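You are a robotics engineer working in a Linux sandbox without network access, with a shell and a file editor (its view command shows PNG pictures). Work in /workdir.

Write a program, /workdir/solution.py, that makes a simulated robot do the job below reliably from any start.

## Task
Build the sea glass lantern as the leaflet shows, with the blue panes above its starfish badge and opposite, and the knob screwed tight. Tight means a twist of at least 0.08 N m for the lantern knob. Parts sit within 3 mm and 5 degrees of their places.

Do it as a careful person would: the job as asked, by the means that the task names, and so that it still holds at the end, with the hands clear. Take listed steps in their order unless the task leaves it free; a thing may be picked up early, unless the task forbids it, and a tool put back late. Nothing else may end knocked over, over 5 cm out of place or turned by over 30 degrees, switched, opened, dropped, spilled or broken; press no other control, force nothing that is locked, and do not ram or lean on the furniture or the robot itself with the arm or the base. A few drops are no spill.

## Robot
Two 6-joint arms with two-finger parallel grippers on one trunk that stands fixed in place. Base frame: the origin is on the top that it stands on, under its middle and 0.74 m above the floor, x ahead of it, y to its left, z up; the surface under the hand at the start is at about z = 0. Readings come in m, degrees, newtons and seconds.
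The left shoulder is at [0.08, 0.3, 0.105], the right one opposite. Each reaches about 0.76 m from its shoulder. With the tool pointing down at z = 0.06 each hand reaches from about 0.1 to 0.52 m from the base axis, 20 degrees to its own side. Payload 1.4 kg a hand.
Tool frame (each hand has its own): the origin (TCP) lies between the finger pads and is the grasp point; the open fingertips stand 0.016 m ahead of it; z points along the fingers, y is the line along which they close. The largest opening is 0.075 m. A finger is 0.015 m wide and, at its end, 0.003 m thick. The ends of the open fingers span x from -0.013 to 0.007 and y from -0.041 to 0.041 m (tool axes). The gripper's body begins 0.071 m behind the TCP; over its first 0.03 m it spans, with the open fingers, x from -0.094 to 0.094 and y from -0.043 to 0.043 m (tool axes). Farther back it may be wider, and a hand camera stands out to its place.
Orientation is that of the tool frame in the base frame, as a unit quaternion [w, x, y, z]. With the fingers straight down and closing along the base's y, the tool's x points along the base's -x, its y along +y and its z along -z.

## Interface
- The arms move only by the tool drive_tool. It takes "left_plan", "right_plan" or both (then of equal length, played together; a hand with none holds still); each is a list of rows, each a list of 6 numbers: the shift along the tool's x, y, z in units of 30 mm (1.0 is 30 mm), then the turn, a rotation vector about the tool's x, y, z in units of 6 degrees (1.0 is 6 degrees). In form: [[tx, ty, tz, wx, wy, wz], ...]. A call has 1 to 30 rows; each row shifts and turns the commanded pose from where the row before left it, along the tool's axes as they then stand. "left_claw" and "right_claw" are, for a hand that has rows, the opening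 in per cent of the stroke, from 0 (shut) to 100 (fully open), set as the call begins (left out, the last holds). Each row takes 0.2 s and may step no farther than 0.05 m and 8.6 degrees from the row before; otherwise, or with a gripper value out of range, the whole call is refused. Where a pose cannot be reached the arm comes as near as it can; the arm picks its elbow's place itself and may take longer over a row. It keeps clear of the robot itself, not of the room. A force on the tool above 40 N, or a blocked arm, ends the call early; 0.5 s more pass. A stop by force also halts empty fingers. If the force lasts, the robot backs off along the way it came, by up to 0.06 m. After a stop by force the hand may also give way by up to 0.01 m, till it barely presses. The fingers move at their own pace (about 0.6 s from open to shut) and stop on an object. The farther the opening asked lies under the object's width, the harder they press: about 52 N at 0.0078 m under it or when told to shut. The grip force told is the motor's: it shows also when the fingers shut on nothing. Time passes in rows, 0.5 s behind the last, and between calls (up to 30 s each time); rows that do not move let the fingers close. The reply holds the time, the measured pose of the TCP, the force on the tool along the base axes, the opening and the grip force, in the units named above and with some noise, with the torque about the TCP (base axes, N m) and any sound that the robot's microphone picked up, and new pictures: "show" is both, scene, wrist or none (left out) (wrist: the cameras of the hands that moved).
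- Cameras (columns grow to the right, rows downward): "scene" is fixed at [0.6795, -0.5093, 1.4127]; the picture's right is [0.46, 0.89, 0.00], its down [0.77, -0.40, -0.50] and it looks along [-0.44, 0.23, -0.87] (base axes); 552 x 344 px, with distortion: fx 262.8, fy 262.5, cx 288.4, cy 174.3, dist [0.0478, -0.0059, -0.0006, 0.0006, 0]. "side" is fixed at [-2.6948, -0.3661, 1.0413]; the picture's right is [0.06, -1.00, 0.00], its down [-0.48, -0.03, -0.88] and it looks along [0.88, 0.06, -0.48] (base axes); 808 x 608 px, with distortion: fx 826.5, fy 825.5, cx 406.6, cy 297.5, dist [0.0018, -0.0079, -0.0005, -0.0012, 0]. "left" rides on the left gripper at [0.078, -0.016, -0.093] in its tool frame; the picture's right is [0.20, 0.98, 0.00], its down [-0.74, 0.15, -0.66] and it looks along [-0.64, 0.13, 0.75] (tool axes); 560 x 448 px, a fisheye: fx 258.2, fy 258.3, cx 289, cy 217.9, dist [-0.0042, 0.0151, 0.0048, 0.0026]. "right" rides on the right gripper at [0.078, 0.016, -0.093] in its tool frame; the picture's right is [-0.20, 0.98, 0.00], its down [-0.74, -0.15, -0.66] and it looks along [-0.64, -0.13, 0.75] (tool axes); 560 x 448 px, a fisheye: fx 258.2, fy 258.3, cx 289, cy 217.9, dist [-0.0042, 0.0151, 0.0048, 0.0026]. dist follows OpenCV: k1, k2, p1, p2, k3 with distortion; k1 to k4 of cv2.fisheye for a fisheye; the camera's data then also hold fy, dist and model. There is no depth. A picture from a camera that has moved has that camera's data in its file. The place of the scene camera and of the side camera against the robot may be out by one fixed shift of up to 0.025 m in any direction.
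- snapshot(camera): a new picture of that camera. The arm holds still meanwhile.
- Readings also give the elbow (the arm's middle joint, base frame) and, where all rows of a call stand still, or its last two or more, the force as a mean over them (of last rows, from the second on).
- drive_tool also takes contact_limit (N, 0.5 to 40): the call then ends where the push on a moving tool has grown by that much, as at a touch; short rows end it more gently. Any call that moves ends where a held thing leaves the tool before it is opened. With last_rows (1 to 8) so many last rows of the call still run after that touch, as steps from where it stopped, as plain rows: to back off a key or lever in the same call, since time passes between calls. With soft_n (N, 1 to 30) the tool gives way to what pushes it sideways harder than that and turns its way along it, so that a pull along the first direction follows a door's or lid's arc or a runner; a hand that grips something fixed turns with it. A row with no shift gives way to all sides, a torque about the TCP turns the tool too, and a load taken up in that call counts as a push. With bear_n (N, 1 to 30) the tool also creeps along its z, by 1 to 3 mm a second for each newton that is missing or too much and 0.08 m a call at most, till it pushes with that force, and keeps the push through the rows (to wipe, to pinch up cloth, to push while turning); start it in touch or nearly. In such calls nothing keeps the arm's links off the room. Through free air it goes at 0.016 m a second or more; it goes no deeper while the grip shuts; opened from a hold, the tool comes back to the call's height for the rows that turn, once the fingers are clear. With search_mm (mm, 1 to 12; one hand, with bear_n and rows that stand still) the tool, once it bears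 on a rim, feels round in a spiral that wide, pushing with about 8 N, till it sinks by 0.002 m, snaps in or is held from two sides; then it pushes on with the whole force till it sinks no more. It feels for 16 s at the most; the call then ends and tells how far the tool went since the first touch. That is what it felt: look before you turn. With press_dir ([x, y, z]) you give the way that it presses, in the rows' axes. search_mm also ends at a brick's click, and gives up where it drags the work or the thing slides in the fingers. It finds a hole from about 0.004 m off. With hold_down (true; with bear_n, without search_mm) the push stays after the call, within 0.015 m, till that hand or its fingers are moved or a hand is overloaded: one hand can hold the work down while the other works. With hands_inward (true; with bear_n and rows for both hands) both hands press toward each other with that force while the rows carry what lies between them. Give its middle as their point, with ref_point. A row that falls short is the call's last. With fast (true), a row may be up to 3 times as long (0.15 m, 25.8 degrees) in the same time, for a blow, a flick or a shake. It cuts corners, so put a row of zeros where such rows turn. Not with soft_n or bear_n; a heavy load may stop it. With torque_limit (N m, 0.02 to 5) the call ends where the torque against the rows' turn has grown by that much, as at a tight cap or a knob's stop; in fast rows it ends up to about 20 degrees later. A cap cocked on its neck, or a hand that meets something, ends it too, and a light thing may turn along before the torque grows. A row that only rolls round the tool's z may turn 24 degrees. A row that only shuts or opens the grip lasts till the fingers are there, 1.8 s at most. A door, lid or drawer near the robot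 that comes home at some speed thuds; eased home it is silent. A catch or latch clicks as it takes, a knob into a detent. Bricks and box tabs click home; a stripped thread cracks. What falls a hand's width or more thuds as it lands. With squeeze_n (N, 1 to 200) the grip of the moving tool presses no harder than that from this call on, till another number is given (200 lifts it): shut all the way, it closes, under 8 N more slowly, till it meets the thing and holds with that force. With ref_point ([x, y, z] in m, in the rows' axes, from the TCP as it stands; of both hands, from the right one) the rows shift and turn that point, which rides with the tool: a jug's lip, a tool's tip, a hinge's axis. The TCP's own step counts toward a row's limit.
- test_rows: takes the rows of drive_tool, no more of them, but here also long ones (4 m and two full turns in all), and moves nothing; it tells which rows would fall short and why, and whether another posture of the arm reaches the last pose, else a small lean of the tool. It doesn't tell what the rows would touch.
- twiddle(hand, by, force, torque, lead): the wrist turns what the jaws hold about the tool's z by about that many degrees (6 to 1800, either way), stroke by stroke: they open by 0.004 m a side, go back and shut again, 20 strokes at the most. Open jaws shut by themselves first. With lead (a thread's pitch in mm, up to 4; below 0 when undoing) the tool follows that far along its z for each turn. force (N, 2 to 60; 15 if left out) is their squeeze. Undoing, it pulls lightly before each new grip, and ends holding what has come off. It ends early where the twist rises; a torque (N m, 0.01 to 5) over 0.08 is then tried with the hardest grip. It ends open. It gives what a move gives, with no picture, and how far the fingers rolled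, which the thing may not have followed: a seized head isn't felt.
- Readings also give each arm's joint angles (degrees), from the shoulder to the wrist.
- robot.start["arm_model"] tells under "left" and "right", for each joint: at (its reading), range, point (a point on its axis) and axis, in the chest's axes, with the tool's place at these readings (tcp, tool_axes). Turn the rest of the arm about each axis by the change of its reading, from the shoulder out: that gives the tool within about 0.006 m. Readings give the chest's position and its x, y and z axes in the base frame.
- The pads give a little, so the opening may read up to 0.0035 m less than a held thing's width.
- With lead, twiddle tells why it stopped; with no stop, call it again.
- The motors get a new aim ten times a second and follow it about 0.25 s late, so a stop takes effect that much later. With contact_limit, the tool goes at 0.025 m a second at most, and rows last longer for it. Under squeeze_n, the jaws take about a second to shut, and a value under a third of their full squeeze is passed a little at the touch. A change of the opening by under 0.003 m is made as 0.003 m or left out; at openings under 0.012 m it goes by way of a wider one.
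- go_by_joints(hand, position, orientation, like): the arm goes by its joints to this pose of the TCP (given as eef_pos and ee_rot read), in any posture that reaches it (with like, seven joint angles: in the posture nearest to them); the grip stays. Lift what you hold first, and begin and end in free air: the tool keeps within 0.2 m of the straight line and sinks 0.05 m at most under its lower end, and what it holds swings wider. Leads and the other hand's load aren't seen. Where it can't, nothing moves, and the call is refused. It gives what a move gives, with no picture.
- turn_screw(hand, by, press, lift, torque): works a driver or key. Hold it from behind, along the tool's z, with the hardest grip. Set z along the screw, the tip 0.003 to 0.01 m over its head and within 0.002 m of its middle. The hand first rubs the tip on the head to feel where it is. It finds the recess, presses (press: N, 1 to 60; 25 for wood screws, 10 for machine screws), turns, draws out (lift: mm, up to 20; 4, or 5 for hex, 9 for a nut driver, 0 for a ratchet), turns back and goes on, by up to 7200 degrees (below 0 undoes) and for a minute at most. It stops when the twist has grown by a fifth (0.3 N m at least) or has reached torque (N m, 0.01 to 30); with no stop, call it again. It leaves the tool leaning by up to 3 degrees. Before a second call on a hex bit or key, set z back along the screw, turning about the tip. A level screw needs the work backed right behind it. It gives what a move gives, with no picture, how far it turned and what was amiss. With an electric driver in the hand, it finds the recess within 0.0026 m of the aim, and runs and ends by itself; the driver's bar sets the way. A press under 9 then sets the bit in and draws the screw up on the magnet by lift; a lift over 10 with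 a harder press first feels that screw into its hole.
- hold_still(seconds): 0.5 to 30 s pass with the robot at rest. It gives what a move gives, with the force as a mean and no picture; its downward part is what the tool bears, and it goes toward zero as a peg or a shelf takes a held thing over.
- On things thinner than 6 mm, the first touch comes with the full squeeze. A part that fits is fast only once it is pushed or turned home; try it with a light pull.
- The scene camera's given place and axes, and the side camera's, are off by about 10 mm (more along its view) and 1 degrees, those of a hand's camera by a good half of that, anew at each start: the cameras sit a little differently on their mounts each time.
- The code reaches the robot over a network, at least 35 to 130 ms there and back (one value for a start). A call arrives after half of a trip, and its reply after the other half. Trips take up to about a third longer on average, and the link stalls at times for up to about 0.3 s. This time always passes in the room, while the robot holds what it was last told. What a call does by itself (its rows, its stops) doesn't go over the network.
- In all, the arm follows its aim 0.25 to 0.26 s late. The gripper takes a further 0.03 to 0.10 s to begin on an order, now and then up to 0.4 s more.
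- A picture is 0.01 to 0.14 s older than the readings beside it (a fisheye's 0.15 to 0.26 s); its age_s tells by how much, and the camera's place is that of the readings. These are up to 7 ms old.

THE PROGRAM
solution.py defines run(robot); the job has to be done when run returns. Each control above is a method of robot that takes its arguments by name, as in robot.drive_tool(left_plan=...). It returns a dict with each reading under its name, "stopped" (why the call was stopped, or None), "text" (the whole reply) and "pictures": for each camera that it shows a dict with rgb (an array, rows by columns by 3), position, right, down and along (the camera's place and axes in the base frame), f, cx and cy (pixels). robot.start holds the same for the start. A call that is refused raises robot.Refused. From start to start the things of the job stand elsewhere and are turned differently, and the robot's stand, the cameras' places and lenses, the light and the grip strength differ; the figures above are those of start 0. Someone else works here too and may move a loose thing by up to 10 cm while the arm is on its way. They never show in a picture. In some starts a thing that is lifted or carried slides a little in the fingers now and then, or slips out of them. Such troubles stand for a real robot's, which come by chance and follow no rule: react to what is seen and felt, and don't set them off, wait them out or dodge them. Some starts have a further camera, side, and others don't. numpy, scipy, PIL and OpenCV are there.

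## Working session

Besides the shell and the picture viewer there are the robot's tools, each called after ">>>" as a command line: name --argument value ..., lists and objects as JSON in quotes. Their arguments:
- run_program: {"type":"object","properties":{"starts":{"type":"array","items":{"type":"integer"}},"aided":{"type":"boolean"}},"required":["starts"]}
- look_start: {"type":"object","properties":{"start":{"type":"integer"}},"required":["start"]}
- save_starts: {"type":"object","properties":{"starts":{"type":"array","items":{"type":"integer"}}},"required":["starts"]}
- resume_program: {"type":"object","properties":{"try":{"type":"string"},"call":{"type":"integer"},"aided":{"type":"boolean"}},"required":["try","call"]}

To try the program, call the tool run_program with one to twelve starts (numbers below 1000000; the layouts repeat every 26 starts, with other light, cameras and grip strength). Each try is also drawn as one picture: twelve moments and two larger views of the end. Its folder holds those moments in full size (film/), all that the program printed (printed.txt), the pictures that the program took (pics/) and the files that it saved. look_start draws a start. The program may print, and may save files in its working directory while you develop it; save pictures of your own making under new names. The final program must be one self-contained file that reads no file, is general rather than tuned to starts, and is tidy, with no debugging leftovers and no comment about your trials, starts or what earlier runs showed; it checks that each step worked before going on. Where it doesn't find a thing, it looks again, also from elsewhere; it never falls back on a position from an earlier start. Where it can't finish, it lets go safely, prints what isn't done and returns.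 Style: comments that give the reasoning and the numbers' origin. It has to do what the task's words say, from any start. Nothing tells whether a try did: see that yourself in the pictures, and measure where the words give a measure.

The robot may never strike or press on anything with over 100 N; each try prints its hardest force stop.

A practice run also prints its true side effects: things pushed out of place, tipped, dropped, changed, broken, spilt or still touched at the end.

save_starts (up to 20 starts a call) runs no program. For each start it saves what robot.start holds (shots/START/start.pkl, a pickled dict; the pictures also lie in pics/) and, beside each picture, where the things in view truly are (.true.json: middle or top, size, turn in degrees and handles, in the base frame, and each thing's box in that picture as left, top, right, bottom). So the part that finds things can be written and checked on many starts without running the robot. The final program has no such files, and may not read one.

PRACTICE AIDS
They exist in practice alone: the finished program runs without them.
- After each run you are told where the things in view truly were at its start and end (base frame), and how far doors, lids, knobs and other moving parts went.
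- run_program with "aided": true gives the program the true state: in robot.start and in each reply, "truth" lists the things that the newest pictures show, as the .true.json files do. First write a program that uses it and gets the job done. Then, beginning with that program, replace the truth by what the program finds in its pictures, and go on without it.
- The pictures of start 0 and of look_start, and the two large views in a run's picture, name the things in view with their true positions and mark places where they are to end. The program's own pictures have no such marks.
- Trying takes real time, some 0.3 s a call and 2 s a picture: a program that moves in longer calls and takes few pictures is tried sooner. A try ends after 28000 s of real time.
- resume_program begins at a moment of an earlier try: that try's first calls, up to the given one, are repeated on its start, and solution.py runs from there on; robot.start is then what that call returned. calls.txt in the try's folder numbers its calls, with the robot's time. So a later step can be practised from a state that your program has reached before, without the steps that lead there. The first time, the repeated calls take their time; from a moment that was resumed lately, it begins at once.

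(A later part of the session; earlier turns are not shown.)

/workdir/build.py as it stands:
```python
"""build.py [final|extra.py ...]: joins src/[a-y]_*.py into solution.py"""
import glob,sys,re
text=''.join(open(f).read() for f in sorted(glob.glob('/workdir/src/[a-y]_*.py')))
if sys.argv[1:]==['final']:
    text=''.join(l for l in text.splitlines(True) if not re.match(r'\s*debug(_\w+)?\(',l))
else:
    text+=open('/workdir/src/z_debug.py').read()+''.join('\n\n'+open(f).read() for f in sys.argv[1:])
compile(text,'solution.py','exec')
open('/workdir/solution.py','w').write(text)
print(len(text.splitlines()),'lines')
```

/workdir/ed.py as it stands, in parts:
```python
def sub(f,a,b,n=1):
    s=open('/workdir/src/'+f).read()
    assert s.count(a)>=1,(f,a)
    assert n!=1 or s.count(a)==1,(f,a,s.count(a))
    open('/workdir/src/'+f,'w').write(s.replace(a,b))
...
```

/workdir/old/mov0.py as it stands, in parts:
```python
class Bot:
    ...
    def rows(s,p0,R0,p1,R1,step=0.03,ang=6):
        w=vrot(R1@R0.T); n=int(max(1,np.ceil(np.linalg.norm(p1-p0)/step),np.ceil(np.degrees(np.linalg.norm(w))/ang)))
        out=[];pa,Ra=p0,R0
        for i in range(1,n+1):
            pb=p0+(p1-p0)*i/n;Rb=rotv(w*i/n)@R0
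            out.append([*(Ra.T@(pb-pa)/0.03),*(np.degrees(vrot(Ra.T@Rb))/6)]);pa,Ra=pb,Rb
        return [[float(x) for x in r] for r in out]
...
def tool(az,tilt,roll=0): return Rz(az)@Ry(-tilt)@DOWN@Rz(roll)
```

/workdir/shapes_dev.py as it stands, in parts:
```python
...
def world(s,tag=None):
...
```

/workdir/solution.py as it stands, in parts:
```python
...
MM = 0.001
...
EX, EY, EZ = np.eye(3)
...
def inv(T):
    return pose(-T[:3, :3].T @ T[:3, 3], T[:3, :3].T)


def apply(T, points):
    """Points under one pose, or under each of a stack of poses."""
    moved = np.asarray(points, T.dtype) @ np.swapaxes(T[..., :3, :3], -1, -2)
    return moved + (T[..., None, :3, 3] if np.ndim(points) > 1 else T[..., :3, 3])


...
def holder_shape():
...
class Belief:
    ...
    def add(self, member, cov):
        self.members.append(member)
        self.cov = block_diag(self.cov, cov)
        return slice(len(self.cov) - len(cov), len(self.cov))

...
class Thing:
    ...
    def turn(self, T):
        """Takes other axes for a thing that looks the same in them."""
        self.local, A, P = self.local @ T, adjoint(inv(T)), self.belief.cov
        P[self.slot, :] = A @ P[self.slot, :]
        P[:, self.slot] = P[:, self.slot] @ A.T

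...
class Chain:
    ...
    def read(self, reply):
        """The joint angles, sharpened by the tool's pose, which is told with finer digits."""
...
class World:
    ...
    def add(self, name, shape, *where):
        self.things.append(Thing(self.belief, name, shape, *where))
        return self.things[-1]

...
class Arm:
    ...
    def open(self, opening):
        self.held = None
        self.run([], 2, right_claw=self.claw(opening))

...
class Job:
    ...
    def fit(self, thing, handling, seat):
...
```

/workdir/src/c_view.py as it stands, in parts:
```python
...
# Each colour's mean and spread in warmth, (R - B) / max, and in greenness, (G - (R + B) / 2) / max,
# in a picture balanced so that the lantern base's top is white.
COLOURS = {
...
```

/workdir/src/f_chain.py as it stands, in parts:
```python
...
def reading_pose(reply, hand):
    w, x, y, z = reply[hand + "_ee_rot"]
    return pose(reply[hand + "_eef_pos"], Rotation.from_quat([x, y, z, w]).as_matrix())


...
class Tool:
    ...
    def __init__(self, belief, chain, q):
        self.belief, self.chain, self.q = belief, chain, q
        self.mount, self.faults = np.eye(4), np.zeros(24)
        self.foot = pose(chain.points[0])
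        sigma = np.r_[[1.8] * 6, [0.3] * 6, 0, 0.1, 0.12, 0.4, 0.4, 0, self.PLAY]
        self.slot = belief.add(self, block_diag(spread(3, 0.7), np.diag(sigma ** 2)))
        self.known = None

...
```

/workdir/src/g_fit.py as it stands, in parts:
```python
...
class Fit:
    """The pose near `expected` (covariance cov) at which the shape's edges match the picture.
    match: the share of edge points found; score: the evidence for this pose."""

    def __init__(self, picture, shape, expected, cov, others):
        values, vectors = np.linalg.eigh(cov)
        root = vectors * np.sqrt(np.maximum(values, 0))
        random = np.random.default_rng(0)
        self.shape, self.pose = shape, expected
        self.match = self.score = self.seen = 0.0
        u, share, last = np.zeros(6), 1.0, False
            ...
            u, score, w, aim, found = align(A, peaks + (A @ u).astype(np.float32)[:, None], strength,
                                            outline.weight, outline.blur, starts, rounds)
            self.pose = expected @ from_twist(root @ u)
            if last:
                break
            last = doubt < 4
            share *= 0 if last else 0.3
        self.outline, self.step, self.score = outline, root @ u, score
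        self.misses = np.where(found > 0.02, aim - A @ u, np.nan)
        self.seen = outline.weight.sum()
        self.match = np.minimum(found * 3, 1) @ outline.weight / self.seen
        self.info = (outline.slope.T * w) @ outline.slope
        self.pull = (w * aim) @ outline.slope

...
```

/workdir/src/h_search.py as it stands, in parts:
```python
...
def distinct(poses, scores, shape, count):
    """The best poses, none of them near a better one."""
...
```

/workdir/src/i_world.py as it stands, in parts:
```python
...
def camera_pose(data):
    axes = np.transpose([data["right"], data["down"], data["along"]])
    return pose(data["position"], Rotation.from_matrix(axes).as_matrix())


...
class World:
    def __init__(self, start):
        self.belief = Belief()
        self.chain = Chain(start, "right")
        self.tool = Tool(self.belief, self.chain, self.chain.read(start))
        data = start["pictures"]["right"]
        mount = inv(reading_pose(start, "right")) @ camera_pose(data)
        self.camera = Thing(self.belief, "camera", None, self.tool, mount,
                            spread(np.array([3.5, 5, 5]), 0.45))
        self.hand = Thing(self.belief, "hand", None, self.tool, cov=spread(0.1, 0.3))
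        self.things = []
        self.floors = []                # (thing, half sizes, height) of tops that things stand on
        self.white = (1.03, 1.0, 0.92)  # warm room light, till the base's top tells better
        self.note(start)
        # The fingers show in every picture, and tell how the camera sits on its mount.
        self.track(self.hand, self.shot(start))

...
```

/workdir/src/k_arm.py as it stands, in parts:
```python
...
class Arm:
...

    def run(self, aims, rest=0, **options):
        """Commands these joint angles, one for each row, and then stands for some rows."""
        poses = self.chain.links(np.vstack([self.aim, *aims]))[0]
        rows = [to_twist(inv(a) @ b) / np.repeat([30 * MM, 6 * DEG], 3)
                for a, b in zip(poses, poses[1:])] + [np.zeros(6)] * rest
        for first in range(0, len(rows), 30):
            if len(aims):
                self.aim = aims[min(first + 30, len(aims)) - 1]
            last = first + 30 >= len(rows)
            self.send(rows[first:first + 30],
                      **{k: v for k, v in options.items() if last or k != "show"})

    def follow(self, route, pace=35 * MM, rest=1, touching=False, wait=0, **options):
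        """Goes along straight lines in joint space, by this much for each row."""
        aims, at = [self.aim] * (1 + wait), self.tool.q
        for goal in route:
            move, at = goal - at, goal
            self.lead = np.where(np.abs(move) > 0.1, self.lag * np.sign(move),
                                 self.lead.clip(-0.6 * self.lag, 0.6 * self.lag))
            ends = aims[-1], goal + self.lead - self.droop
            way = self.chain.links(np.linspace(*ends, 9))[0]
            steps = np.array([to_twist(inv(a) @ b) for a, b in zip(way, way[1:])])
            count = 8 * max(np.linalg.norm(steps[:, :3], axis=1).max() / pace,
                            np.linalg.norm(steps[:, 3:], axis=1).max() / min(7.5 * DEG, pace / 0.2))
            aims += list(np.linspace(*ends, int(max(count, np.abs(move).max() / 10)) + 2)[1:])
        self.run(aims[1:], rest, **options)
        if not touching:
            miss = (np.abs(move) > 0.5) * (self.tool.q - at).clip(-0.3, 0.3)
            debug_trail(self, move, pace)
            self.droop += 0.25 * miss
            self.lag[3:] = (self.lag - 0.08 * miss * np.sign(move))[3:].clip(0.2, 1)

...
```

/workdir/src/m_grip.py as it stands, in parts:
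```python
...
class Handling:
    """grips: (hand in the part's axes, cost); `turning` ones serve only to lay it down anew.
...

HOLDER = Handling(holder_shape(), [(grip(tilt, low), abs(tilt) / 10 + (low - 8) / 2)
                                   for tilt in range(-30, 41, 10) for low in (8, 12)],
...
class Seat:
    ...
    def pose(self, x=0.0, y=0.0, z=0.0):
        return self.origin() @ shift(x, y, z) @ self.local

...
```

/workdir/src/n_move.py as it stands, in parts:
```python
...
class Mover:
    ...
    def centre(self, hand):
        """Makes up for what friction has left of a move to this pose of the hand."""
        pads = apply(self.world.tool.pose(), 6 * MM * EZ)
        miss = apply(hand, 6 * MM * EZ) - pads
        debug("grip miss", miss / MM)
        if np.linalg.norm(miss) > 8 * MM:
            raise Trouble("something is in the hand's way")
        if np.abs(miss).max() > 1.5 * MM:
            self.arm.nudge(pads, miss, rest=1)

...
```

```bash
cd /workdir && python build.py final && cat > lint.py <<'E'
import ast,collections,builtins
src=open('/workdir/solution.py').read();tree=ast.parse(src)
loads=collections.Counter();attr_store=set();defs=set()
for n in ast.walk(tree):
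    if isinstance(n,ast.Name) and isinstance(n.ctx,ast.Load): loads[n.id]+=1
    if isinstance(n,ast.Attribute):
        if isinstance(n.ctx,ast.Load): loads['.'+n.attr]+=1
        else: attr_store.add(n.attr)
    if isinstance(n,(ast.FunctionDef,ast.ClassDef)): defs.add(n.name)
print('unused attrs',[a for a in attr_store if not loads['.'+a]])
print('unused defs',[d for d in defs if not loads[d] and not loads['.'+d] and not d.startswith('__')])
top=set()
for n in tree.body:
    if isinstance(n,ast.Assign): top|={m.id for t in n.targets for m in ast.walk(t) if isinstance(m,ast.Name)}
    if isinstance(n,(ast.Import,ast.ImportFrom)): top|={(a.asname or a.name) for a in n.names}
print('unused top',[t for t in top if not loads[t]])
allstore={n.id for n in ast.walk(tree) if isinstance(n,ast.Name) and not isinstance(n.ctx,ast.Load)}|{a.arg for a in ast.walk(tree) if isinstance(a,ast.arg)}|{h.name for h in ast.walk(tree) if isinstance(h,ast.ExceptHandler)}
print('undefined',[k for k in loads if k[0]!='.' and k not in allstore|top|defs and not hasattr(builtins,k)])
for f in ast.walk(tree):
    if isinstance(f,ast.FunctionDef):
        st={n.id for n in ast.walk(f) if isinstance(n,ast.Name) and isinstance(n.ctx,ast.Store)}|{a.arg for a in f.args.args}
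        ld={n.id for n in ast.walk(f) if isinstance(n,ast.Name) and isinstance(n.ctx,ast.Load)}
        u=st-ld-{'_','self'}
        if u: print(f.name,f.lineno,u)
print('long',[(i+1,len(l)) for i,l in enumerate(src.split('\n')) if len(l)>110])
E
python lint.py; cat src/h_search.py
```

```text
2634 lines
unused attrs ['misses']
unused defs []
unused top []
undefined []
long []


# ----------------------------------------------------------------------------------------------
# Searching pictures for a shape whose place is not known.
# ----------------------------------------------------------------------------------------------

SMALL = 0.05        # the radius under which a thing counts as small


def sphere_points(count):
    z = 1 - (2 * np.arange(count) + 1) / count
    a = np.arange(count) * np.pi * (3 - 5 ** 0.5)
    return np.c_[np.sqrt(1 - z * z) * np.cos(a), np.sqrt(1 - z * z) * np.sin(a), z]


class View:
    """A picture made ready for a search: the camera's pose, its colours, and what is not yet
    covered by known things (shape, pose)."""

    def __init__(self, picture, camera, white, covers):
        self.picture, self.back = picture, inv(camera).astype(np.float32)
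        self.colours = picture.colours(white)
        self.soft = cv2.GaussianBlur(picture.channels, (0, 0), 1.2)
        steps = np.linalg.norm(np.gradient(self.soft, axis=(0, 1)), axis=(0, 3))
        steps = cv2.dilate(steps * picture.valid, np.ones((25, 25), np.uint8))
        self.busy = steps / (steps + 8)
        self.free = picture.valid.copy()
        for shape, T in covers:
            for hull, _ in shape.solids:
                triangles = hull.points[hull.simplices]
                X = apply(self.back @ T, np.vstack([hull.points, triangles.mean(1),
                                                    *(triangles + triangles[:, [1, 2, 0]]) / 2]))
                X = X[X[:, 2] > 0.1 * np.linalg.norm(X, axis=1)]
                if len(X) > 2:
                    rim = cv2.convexHull(picture.project(X).astype(np.int32))
                    cv2.fillConvexPoly(self.free, rim, 0)

    def agreement(self, X, paints):
        """For sets of spots in the camera's axes: how well they show their colours, and how much
        that counts, by the share of them that is in sight."""
        pixels = self.picture.project(X.astype(np.float32))
        free = self.picture.at(self.free, pixels)
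        x, y = np.moveaxis((pixels * free[..., None]).astype(int), 2, 0)
        return (self.colours[y, x, paints] * free).sum(1) / (free.sum(1) + 1e-6), free.mean(1) ** 2


class Template:
    """What a shape looks like from each side: coloured spots, and edges with the way across."""
    SIDES = sphere_points(160)
    COUNT = 40

    def __init__(self, shape):
        self.shape = shape
        size = (len(self.SIDES), self.COUNT)
        self.made = np.zeros(size[0], bool)
        self.spots, self.edges, self.across = np.zeros((3, *size, 3), np.float32)
        self.paints, self.dark = np.zeros((2, *size), int)

    def make(self, k):
        shape, side, random = self.shape, self.SIDES[k], np.random.default_rng(k)
        eye = shape.middle + 0.35 * side
        points, normals, paints = (a[:600] for a in shape.skin)
        chance = np.maximum(normals @ side, 0) * ~shape.hides(eye, points, -0.15 * MM)
        # Each colour gets its say, however little of it there is.
        chance /= np.sqrt(np.bincount(paints, chance)[paints] + 1)
        pick = random.choice(len(points), self.COUNT, p=chance / chance.sum())
        self.spots[k], self.paints[k] = points[pick], paints[pick]
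        points, tangents, dark, line = shape.edges(eye)
        across = np.cross(tangents, side)
        seen = np.flatnonzero(shape.shows(eye, points, line) & (np.linalg.norm(across, axis=1) > 0.3))
        pick = seen[np.linspace(0, len(seen) - 1, self.COUNT).astype(int)] if len(seen) else 0
        self.edges[k], self.across[k] = points[pick], unit(across[pick])
        self.dark[k] = np.sign((across[pick] * dark[pick]).sum(-1))
        self.made[k] = True

    def rate(self, views, poses, width=None):
        """How well the colours agree, for each pose; with a width, times how much the picture
        changes over that width across the edges."""
        total, weight = np.zeros((2, len(poses)))
        for view in views:
            picture, T = view.picture, view.back @ poses.astype(np.float32)
            middle = apply(T, self.shape.middle)
            side = (-(middle[:, None] @ T[:, :3, :3])[:, 0] @ self.SIDES.T.astype(np.float32)).argmax(1)
            for k in np.unique(side[~self.made[side]]):
                self.make(k)
            value, share = view.agreement(apply(T, self.spots[side]), self.paints[side])
            if width:
                one, two = (picture.project(apply(T, self.edges[side] + e * self.across[side]))
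                            for e in (width, -width))
                both = picture.at(view.free, one) * picture.at(view.free, two)
                change = picture.at(view.soft, one) - picture.at(view.soft, two)
                size = np.linalg.norm(change, axis=2) * (change[..., 0] * self.dark[side] <= 0)
                value *= (both * size / (size + 30)).sum(1) / (both.sum(1) + 4)
            total, weight = total + share * value, weight + share
        return total / (weight + 0.25)


def scatter(random, poses, middle, shift_mm, turn_deg):
    """The poses, each shifted along and turned about the table's axes at random."""
    moved = poses.copy()
    turn = Rotation.from_rotvec(random.normal(size=(len(poses), 3)) * turn_deg * DEG).as_matrix()
    moved[:, :3, :3] = turn @ poses[:, :3, :3]
    moved[:, :3, 3] += apply(poses, middle) - apply(moved, middle) \
        + random.normal(size=(len(poses), 3)) * shift_mm * MM
    return moved


def distinct(poses, scores, shape, count):
    """The best poses, none of them near a better one."""
    marks = apply(poses, [shape.middle, shape.middle + shape.radius * EZ / 2])
    left, chosen = np.argsort(-scores), []
    while len(left) and len(chosen) < count:
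        chosen.append(left[0])
        left = left[np.linalg.norm(marks[left] - marks[left[0]], axis=2).max(1) > shape.radius / 3]
    return poses[chosen], scores[chosen]


def grid_step(shape):
    return float(np.clip(shape.radius / 6, 6 * MM, 16 * MM))


def likely_places(views, shape, rests, grid, count):
    """Sifts a grid of places (rows, columns, 3) with spots taken from all resting poses."""
    random = np.random.default_rng(0)
    points, normals, paints = (a[:400] for a in shape.skin)
    poses = rests[random.integers(len(rests), size=len(points))]
    up = np.argsort(-(poses[:, 2, :3] * normals).sum(1) + random.random(len(points)))[:20]
    spots = (poses[up, :3, :3] @ points[up, :, None])[..., 0] + poses[up, :3, 3]
    places = grid.reshape(-1, 3)
    total, weight = np.zeros((2, len(places)))
    for view in views:
        middles = view.picture.project(apply(view.back, places + spots.mean(0)))
        near = np.flatnonzero(np.abs(middles - view.picture.centre).max(1) < 300)
        value, share = view.agreement(apply(view.back, places[near, None] + spots), paints[up])
        if shape.radius < SMALL:
            # Walls and glare have pale colours too, but no sharp edges.
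            value *= view.picture.at(view.busy, middles[near])
        total[near] += share * value
        weight[near] += share
    score = (total / (weight + 0.25)).reshape(grid.shape[:2]).astype(np.float32)
    if shape.radius < SMALL:
        # No one patch may crowd out the others: only its best place and those around count.
        patch = np.ones((5, 5), np.uint8)
        score = cv2.dilate(score * (score == cv2.dilate(score, np.ones((7, 7), np.uint8))), patch)
    return places[np.argsort(-score.ravel())[:count]]


def search(views, shape, grid, aslant, guesses):
    """The likeliest few poses of a shape that rests on one of the grid's places, and the guesses,
    each with its score and whether it is a guess. aslant(poses) tells by how many degrees it may
    lean there."""
    template, random = Template(shape), np.random.default_rng(0)
    step_mm = grid_step(shape) / MM
    step_deg = np.clip(1.3 * grid_step(shape) / shape.radius / DEG, 10, 30)
    rests = np.array([shape.resting(yaw, tilt) for tilt in shape.tilts for yaw in
                      np.arange(0, max(shape.period, 1) if tilt % 180 == 0 else 360, step_deg)])
    places = likely_places(views, shape, rests, grid, min(1200, 20000 // len(rests)))
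    poses = np.tile(rests, (len(places), 1, 1))
    poses[:, :3, 3] += np.repeat(places, len(rests), 0)
    scores = np.concatenate([template.rate(views, part, 0.5 * step_mm * MM)
                             for part in np.array_split(poses, len(poses) // 2000 + 1)])
    seeds = distinct(poses, scores, shape, 24)[0]
    for share in (0.6, 0.5, 0.3, 0.2):
        turns = np.outer(aslant(seeds), (1, 1, 0)) + step_deg * EZ
        poses, turns = (np.repeat(a, 1600 // len(seeds), 0) for a in (seeds, turns))
        poses = scatter(random, poses, shape.middle, share * np.array([step_mm, step_mm, 4]),
                        share * turns).reshape(len(seeds), -1, 4, 4)
        poses[:, 0] = seeds
        width = max(2, 0.7 * share * step_mm) * MM
        scores = template.rate(views, poses.reshape(-1, 4, 4), width).reshape(len(seeds), -1)
        seeds, scores = distinct(poses[np.arange(len(seeds)), scores.argmax(1)], scores.max(1),
                                 shape, max(6, len(seeds) * 2 // 3))
    guessed = [False] * len(seeds[:6]) + [True] * len(guesses)
    seeds = np.array([*seeds[:6], *guesses])
    return zip(seeds, template.rate(views, seeds, width), guessed)
```

```bash
cd /workdir && cat src/j_plan.py
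```

```text
# ----------------------------------------------------------------------------------------------
# Planning. The arm does not keep clear of the room by itself.
# ----------------------------------------------------------------------------------------------

def thin(points, cell):
    return points[np.unique(np.floor(points / cell), axis=0, return_index=True)[1]]


@lru_cache(None)
def hand_probe(opening):
    """Balls (x, y, z, radius) in the tool's axes that cover the hand; coarser far from the tips."""
    shape = hand_shape(opening)
    points = np.vstack([shape.corners, shape.points, shape.skin[0]])
    zones = ((-20, 20, 5, 0), (-62.5, -20, 11, 2), (-200, -62.5, 20, 7))
    balls = []
    for low, high, cell, radius in zones:
        own = thin(points[(points[:, 2] >= low * MM) & (points[:, 2] < high * MM)], cell * MM)
        balls.append(np.c_[own, np.full(len(own), radius * MM)])
    # The camera is a cube of 36 mm on a bracket, and looks toward the fingers.
    cube = np.array(np.meshgrid(*[(-12, 0, 12)] * 3)).reshape(3, -1).T
    cube = apply(spin(11.5) @ spin(-41, EY), cube) + (86, 18, -102)
    camera = np.vstack([np.c_[cube, np.full(len(cube), 11)], (55, 10, -100, 22), (25, 5, -92, 20)])
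    return np.vstack(balls + [camera * MM])


class Planner:
    def __init__(self, world, start):
        self.world, self.chain, self.tool = world, world.chain, world.tool
        # Room is left for corrections, and the elbow stays off its stretch (at 14 degrees).
        self.limits = self.chain.limits + (2.5, -2.5)
        self.limits[2, 0] = 24
        self.limits[4] = 15, 165
        # The mast between the arms has a round foot, and leans back.
        mast = Shape()
        mast.drum((53, 0), (53, 50), (35, 110))
        mast.solid([(x - 0.27 * (z - 100), y, z) for x in (-25, 25) for y in (-25, 25) for z in (100, 700)])
        other = Shape()
        other.block((-115, 115), (-65, 65), (-260, 25))
        # The arm's own foot is a plate with the first motor on it, and the shoulder above that.
        foot = Shape()
        foot.solid([(40 * x, y * wide, z) for x, y in CORNERS for wide, z in ((100, 0), (100, 20), (40, 70))])
        foot.drum((55, 60), (55, 150))
        self.fixed = [(mast.finish(), shift(-0.015)), (other.finish(), reading_pose(start, "left")),
                      (foot.finish(), shift(*self.chain.points[0, :2]))]
        random = np.random.default_rng(0)
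        self.resorts = self.solve(np.array([
            self.stance(*random.uniform((-60, 0.18, 0.17, 10, -30), (90, 0.42, 0.33, 60, 30)))
            for _ in range(300)]))
        self.resorts = self.resorts[0][self.resorts[1]]

    def stance(self, azimuth, reach, height, tilt, roll):
        """A tool pose about the arm's first axis, with the fingers leaning outward by tilt."""
        return shift(*self.chain.points[0, :2]) @ spin(azimuth) @ shift(reach, 0, height) \
            @ spin(180 - tilt, EY) @ spin(roll)

    def solve(self, targets, guess=None, leeway=0.0):
        """The joint readings that put the true tool at each pose, and which poses it reaches."""
        if guess is None:
            guess = np.tile([0.0, 25, 80, 50, 90, 0], (len(targets), 1))
            away = apply(targets, (-0.044, 0, -0.17)) - self.chain.points[0]
            guess[:, 0] = np.arctan2(away[:, 1], away[:, 0]) / DEG
        q, reached = self.chain.solve(targets, guess, self.tool.mount, self.limits + (-8, 8))
        q = q - self.tool.bend(q - self.tool.bend(q))
        return q, reached & (self.spare(q) > -leeway)

    def nearest(self, target, q):
        """The joint readings near q for a pose; at a joint's limit the tool leans instead."""
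        low, high = (self.limits + (-2, 2)).T
        weights = np.repeat([1, 0.02], 3)
        for _ in range(3):
            T, J = self.chain.jacobian(q + self.tool.bend(q), self.tool.mount)
            miss = np.r_[target[:3, 3] - T[:3, 3], rotvec(target[:3, :3] @ T[:3, :3].T)]
            q = q + lsq_linear(J * weights[:, None] / MM, miss * weights / MM, (low - q, high - q), "bvls").x
        return q

    def lever(self, q, spot):
        """Where a spot of the tool is, and how it moves for each degree of the three large joints."""
        T, J = self.chain.jacobian(q + self.tool.bend(q), self.tool.mount)
        return apply(T, spot), J[:3, :3] + np.cross(J[3:, :3].T, T[:3, :3] @ spot).T

    def raised(self, q, spot, height):
        """The joint angles that lift a spot of the tool with the wrist left as it is, by a height
        or as far as the elbow allows."""
        goal = self.lever(q, spot)[0]
        for _ in range(8):
            goal = goal + height / 8 * EZ
            point, J = self.lever(q, spot)
            higher = q + np.r_[np.linalg.solve(J, goal - point), 0, 0, 0]
            if higher[2] < self.limits[2, 0] - 4:
                break
            q = higher
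        return q

    def spare(self, q):
        """How far the joints are from their limits, in degrees."""
        return np.minimum(q - self.limits[:, 0], self.limits[:, 1] - q).min(-1)

    def obstacles(self, ignore=()):
        return self.fixed + [(thing.shape, thing.pose()) for thing in self.world.things
                             if thing.parent is not self.world.hand and thing not in ignore]

    def clearance(self, q, opening, obstacles, load=None):
        """For each row of q, how far the arm stays from the table and the obstacles, up to
        30 mm. The load is a shape with its pose in the hand."""
        T, joints, _ = self.chain.links(q + self.tool.bend(q), self.tool.mount)
        balls = hand_probe(round(opening / MM))
        if load is not None:
            points = apply(load[1], load[0].cloud)
            balls = np.vstack([balls, np.c_[points, np.zeros(len(points))]])
        # The wrist's two motors and the forearm.
        links = [joints[:, 4]] + [joints[:, 3] + s * (joints[:, 2] - joints[:, 3])
                                  for s in np.linspace(0, 1, 6)]
        points = np.concatenate([apply(T, balls[:, :3]), np.stack(links, 1)], 1).astype(np.float32)
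        radii = np.r_[balls[:, 3], [0.05] * len(links)].astype(np.float32)
        lows = points[..., 2] - radii
        room = np.minimum(lows.min(1), 30 * MM)
        # The hand may meet its own upper arm, which the robot keeps some 60 mm clear.
        own, upper = points[:, :len(balls)] - joints[:, None, 1], joints[:, 2] - joints[:, 1]
        share = np.clip(own @ upper[..., None] / (upper ** 2).sum(1)[:, None, None], 0, 1)
        apart = np.linalg.norm(own - share * upper[:, None], axis=2) - balls[:, 3]
        room = np.minimum(room, apart.min(1) - 60 * MM)
        for shape, place in obstacles:
            corners = apply(place, shape.corners)
            rows, columns = np.nonzero(lows < corners[:, 2].max() + 30 * MM)
            own = apply(inv(place).astype(np.float32), points[rows, columns])
            box = np.maximum(shape.low - own, own - shape.high).max(1) - radii[columns]
            near = box < room[rows]
            if near.any():
                gap = np.maximum(shape.distance(own[near]) - radii[columns[near]], box[near])
                np.minimum.at(room, rows[near], gap)
        return room

    def vantages(self, thing, opening, load=None):
        """Two postures from which the camera has a thing's place in sight, from different sides.
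        That place lies ahead of the hand, where the fingers hide nothing."""
        middle = apply(thing.pose(), thing.shape.middle)
        back = 70 * MM + thing.shape.radius
        poses = np.array([shift(*middle) @ spin(azimuth) @ spin(180 - tilt, EY) @ shift(-0.02, 0, -far)
                          for azimuth in range(0, 360, 20) for tilt in (0, 15, 30, 45, 60)
                          for far in (back, back + 0.05)])
        q, reached = self.solve(poses)
        q = q[reached]
        q = q[self.clearance(q, opening, self.obstacles(), load) > 20 * MM]
        if not len(q):
            return []
        eyes = (self.tool.pose_at(q) @ self.world.camera.local)[:, :3, 3]
        points = apply(thing.pose(), thing.shape.cloud[::len(thing.shape.cloud) // 40 + 1])
        others = [(shape, inv(T)) for shape, T in self.obstacles([thing, *self.world.riders(thing)])]
        hidden = [np.any([shape.hides(apply(T, eye), apply(T, points), -2 * MM) for shape, T in others], 0)
                  for eye in eyes]
        rays = middle - eyes
        worth = (1.05 - np.mean(hidden, -1)) / np.linalg.norm(rays, axis=1) * (1 - unit(rays)[:, 2])
        first = worth.argmax()
        apart = np.linalg.norm(unit(rays) - unit(rays[first]), axis=1)
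        return [q[first], q[(worth * np.minimum(apart, 0.6)).argmax()]]

    def line(self, a, b, degrees=2.0):
        return np.linspace(a, b, int(np.abs(b - a).max() / degrees) + 2)

    def path(self, start, goal, opening, load=None, margin=15 * MM):
        """Joint angles to go through, along straight lines in joint space; None if none is free.
        Near its ends a way needs only as much room as the ends have themselves."""
        obstacles = self.obstacles()
        ends = np.array([start, goal])
        tips = self.tool.pose_at(ends)[:, :3, 3]
        at_ends = self.clearance(ends, opening, obstacles, load)

        def free(a, b):
            way = self.line(a, b)
            far = np.linalg.norm(self.tool.pose_at(way)[:, None, :3, 3] - tips, axis=2)
            need = np.minimum((at_ends - 0.5 * MM + 0.1 * far).min(1), margin)
            return all((self.clearance(way[part], opening, obstacles, load) >= need[part]).all()
                       for part in (slice(2, None, 4), slice(None)) if len(way[part]))

        if free(start, goal):
            return [goal]
        # Otherwise by way of poses above the ends, or of the resorts high over the table.
        above = np.array([shift(z=up) @ T @ spin(lean, EY) @ shift(z=-back)
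                          for T in self.tool.pose_at(ends) for up in (0.02, 0.05, 0.09, 0.14)
                          for lean in (0, -15, -30) for back in (0, 0.04)])
        above, reached = self.solve(above)
        nodes = np.vstack([above[reached], self.resorts])
        nodes = nodes[self.clearance(nodes, opening, obstacles, load) > 0.6 * margin]
        nodes = np.vstack([ends, nodes])
        weights = np.array([1, 1, 1, 0.7, 0.6, 0.4])
        lengths = np.linalg.norm((nodes[:, None] - nodes) * weights, axis=2) + 8
        lengths[0, 1] = lengths[1, 0] = 0
        passed = set()
        for _ in range(250):
            before = dijkstra(lengths, indices=0, return_predecessors=True)[1]
            if before[1] < 0:
                break
            route = [1]
            while route[0]:
                route.insert(0, before[route[0]])
            for a, b in zip(route, route[1:]):
                if (a, b) not in passed and not free(nodes[a], nodes[b]):
                    lengths[a, b] = lengths[b, a] = 0
                    break
                passed.add((a, b))
            else:
                return list(nodes[route[1:]])
        return None
```

```bash
cd /workdir && python - <<'E'
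from ed import *
sub('g_fit.py','''        self.misses = np.where(found > 0.02, aim - A @ u, np.nan)
''','''        debug_misses(self, np.where(found > 0.02, aim - A @ u, np.nan))
''')
open('src/z_debug.py','a').write('''

def debug_misses(fit, misses):
    fit.misses = misses
''')
sub('g_fit.py','''    match: the share of edge points found; score: the evidence for this pose."""''',
'''    match: the share of edge points found, 0.8 or more at the right pose and about 0.4 by chance,
    so the limits set on it lie between; score: the evidence for this pose."""''')
sub('c_view.py','''# in a picture balanced so that the lantern base's top is white.''','''# as measured on the parts in pictures balanced so that the lantern base's top is white.''')
sub('f_chain.py','''        sigma = np.r_[[1.8] * 6,''','''        # Together these give the 2 to 6 degrees by which the robot's readings are said to err.
        sigma = np.r_[[1.8] * 6,''')
sub('i_world.py','''        mount = inv(reading_pose(start, "right")) @ camera_pose(data)
''','''        # A hand camera's given place is said to be off by some 5 mm and half a degree.
        mount = inv(reading_pose(start, "right")) @ camera_pose(data)
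''')
sub('j_plan.py','''        self.limits[4] = 15, 165
        # The mast between the arms has a round foot, and leans back.
''','''        self.limits[4] = 15, 165        # at 0 and 180 the wrist loses a freedom
        # The robot's own parts, in mm, rounded up. The mast has a round foot, and leans back.
''')
sub('h_search.py','''    seeds = distinct(poses, scores, shape, 24)[0]
''','''    # The best few are refined by ever smaller random steps, down to what an edge fit can bridge.
    seeds = distinct(poses, scores, shape, 24)[0]
''')
sub('m_grip.py','''HOLDER = Handling(holder_shape()''','''# The widths and heights follow from the parts' shapes, and the lifts clear their racks. Grips
# that lean less, or lie nearer to where a part is pushed, cost less: it turns less in the pads.
HOLDER = Handling(holder_shape()''')
sub('k_arm.py','''    def run(self, aims, rest=0, **options):
        """Commands these joint angles, one for each row, and then stands for some rows."""''','''    def run(self, aims, rest=0, **options):
        """Commands these joint angles, one for each row, and then stands for some rows. A call
        takes 30 rows, in units of 30 mm and 6 degrees."""''')
sub('k_arm.py','''        """Goes along straight lines in joint space, by this much for each row."""''','''        """Goes along straight lines in joint space, by this much for each row, and by less than
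        the 8.6 degrees that a row may turn."""''')
sub('n_move.py','''        pads = apply(self.world.tool.pose(), 6 * MM * EZ)
''','''        pads = apply(self.world.tool.pose(), 6 * MM * EZ)      # their middle is ahead of the TCP
''')
E
python build.py final && python lint.py && grep -c "debug" solution.py; cp solution.py final_v1.py; sed -n 1,14p solution.py; tail -22 solution.py
```

```text
2641 lines
unused attrs []
unused defs []
unused top []
undefined []
long []
0
"""Builds the sea glass lantern with the right arm, in the leaflet's order: candle holder, candle,
four posts, blue panes (over the badge and opposite), green panes, top frame, roof and knob.

The arm's readings are off by millimetres and degrees, far more than the parts' fits allow. So the
hand's camera matches the edges of models of the parts, and a filter learns from that where they
are and how the arm errs. Each part is lined up by sight, lowered gently and then checked in its
place. One that has been moved, has slipped or does not sit right is sought again and fitted anew.
"""
from collections import Counter
from contextlib import suppress
from functools import cached_property, lru_cache

import cv2
import numpy as np
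                    arm.slide(shift(z=-height) @ self.world.tool.pose(), 5 * MM, contact_limit=8)
                thing.hand_over(None)
                self.release(handling)
        if self.kit:
            self.kit.survey(SURVEY[:1])


def run(robot):
    job = Job(robot)
    try:
        job.find_kit()
        job.build()
        for name in job.astray():
            print(f"Not done: the {name} no longer sits in its place")
    except Exception as trouble:        # whatever it is, the hand must not be left gripping
        counts = Counter(parts[0].name for parts, _, _ in job.todo)
        left = [f"fit {count} x {name}" for name, count in counts.items()] if job.kit else ["fit the parts"]
        print(f"Stopped: {trouble}. Not done:", ", ".join(left + ["tighten the knob"]))
    try:
        job.leave()
    except Exception as trouble:
        print(f"The hand may not be clear of the lantern: {trouble}")
```

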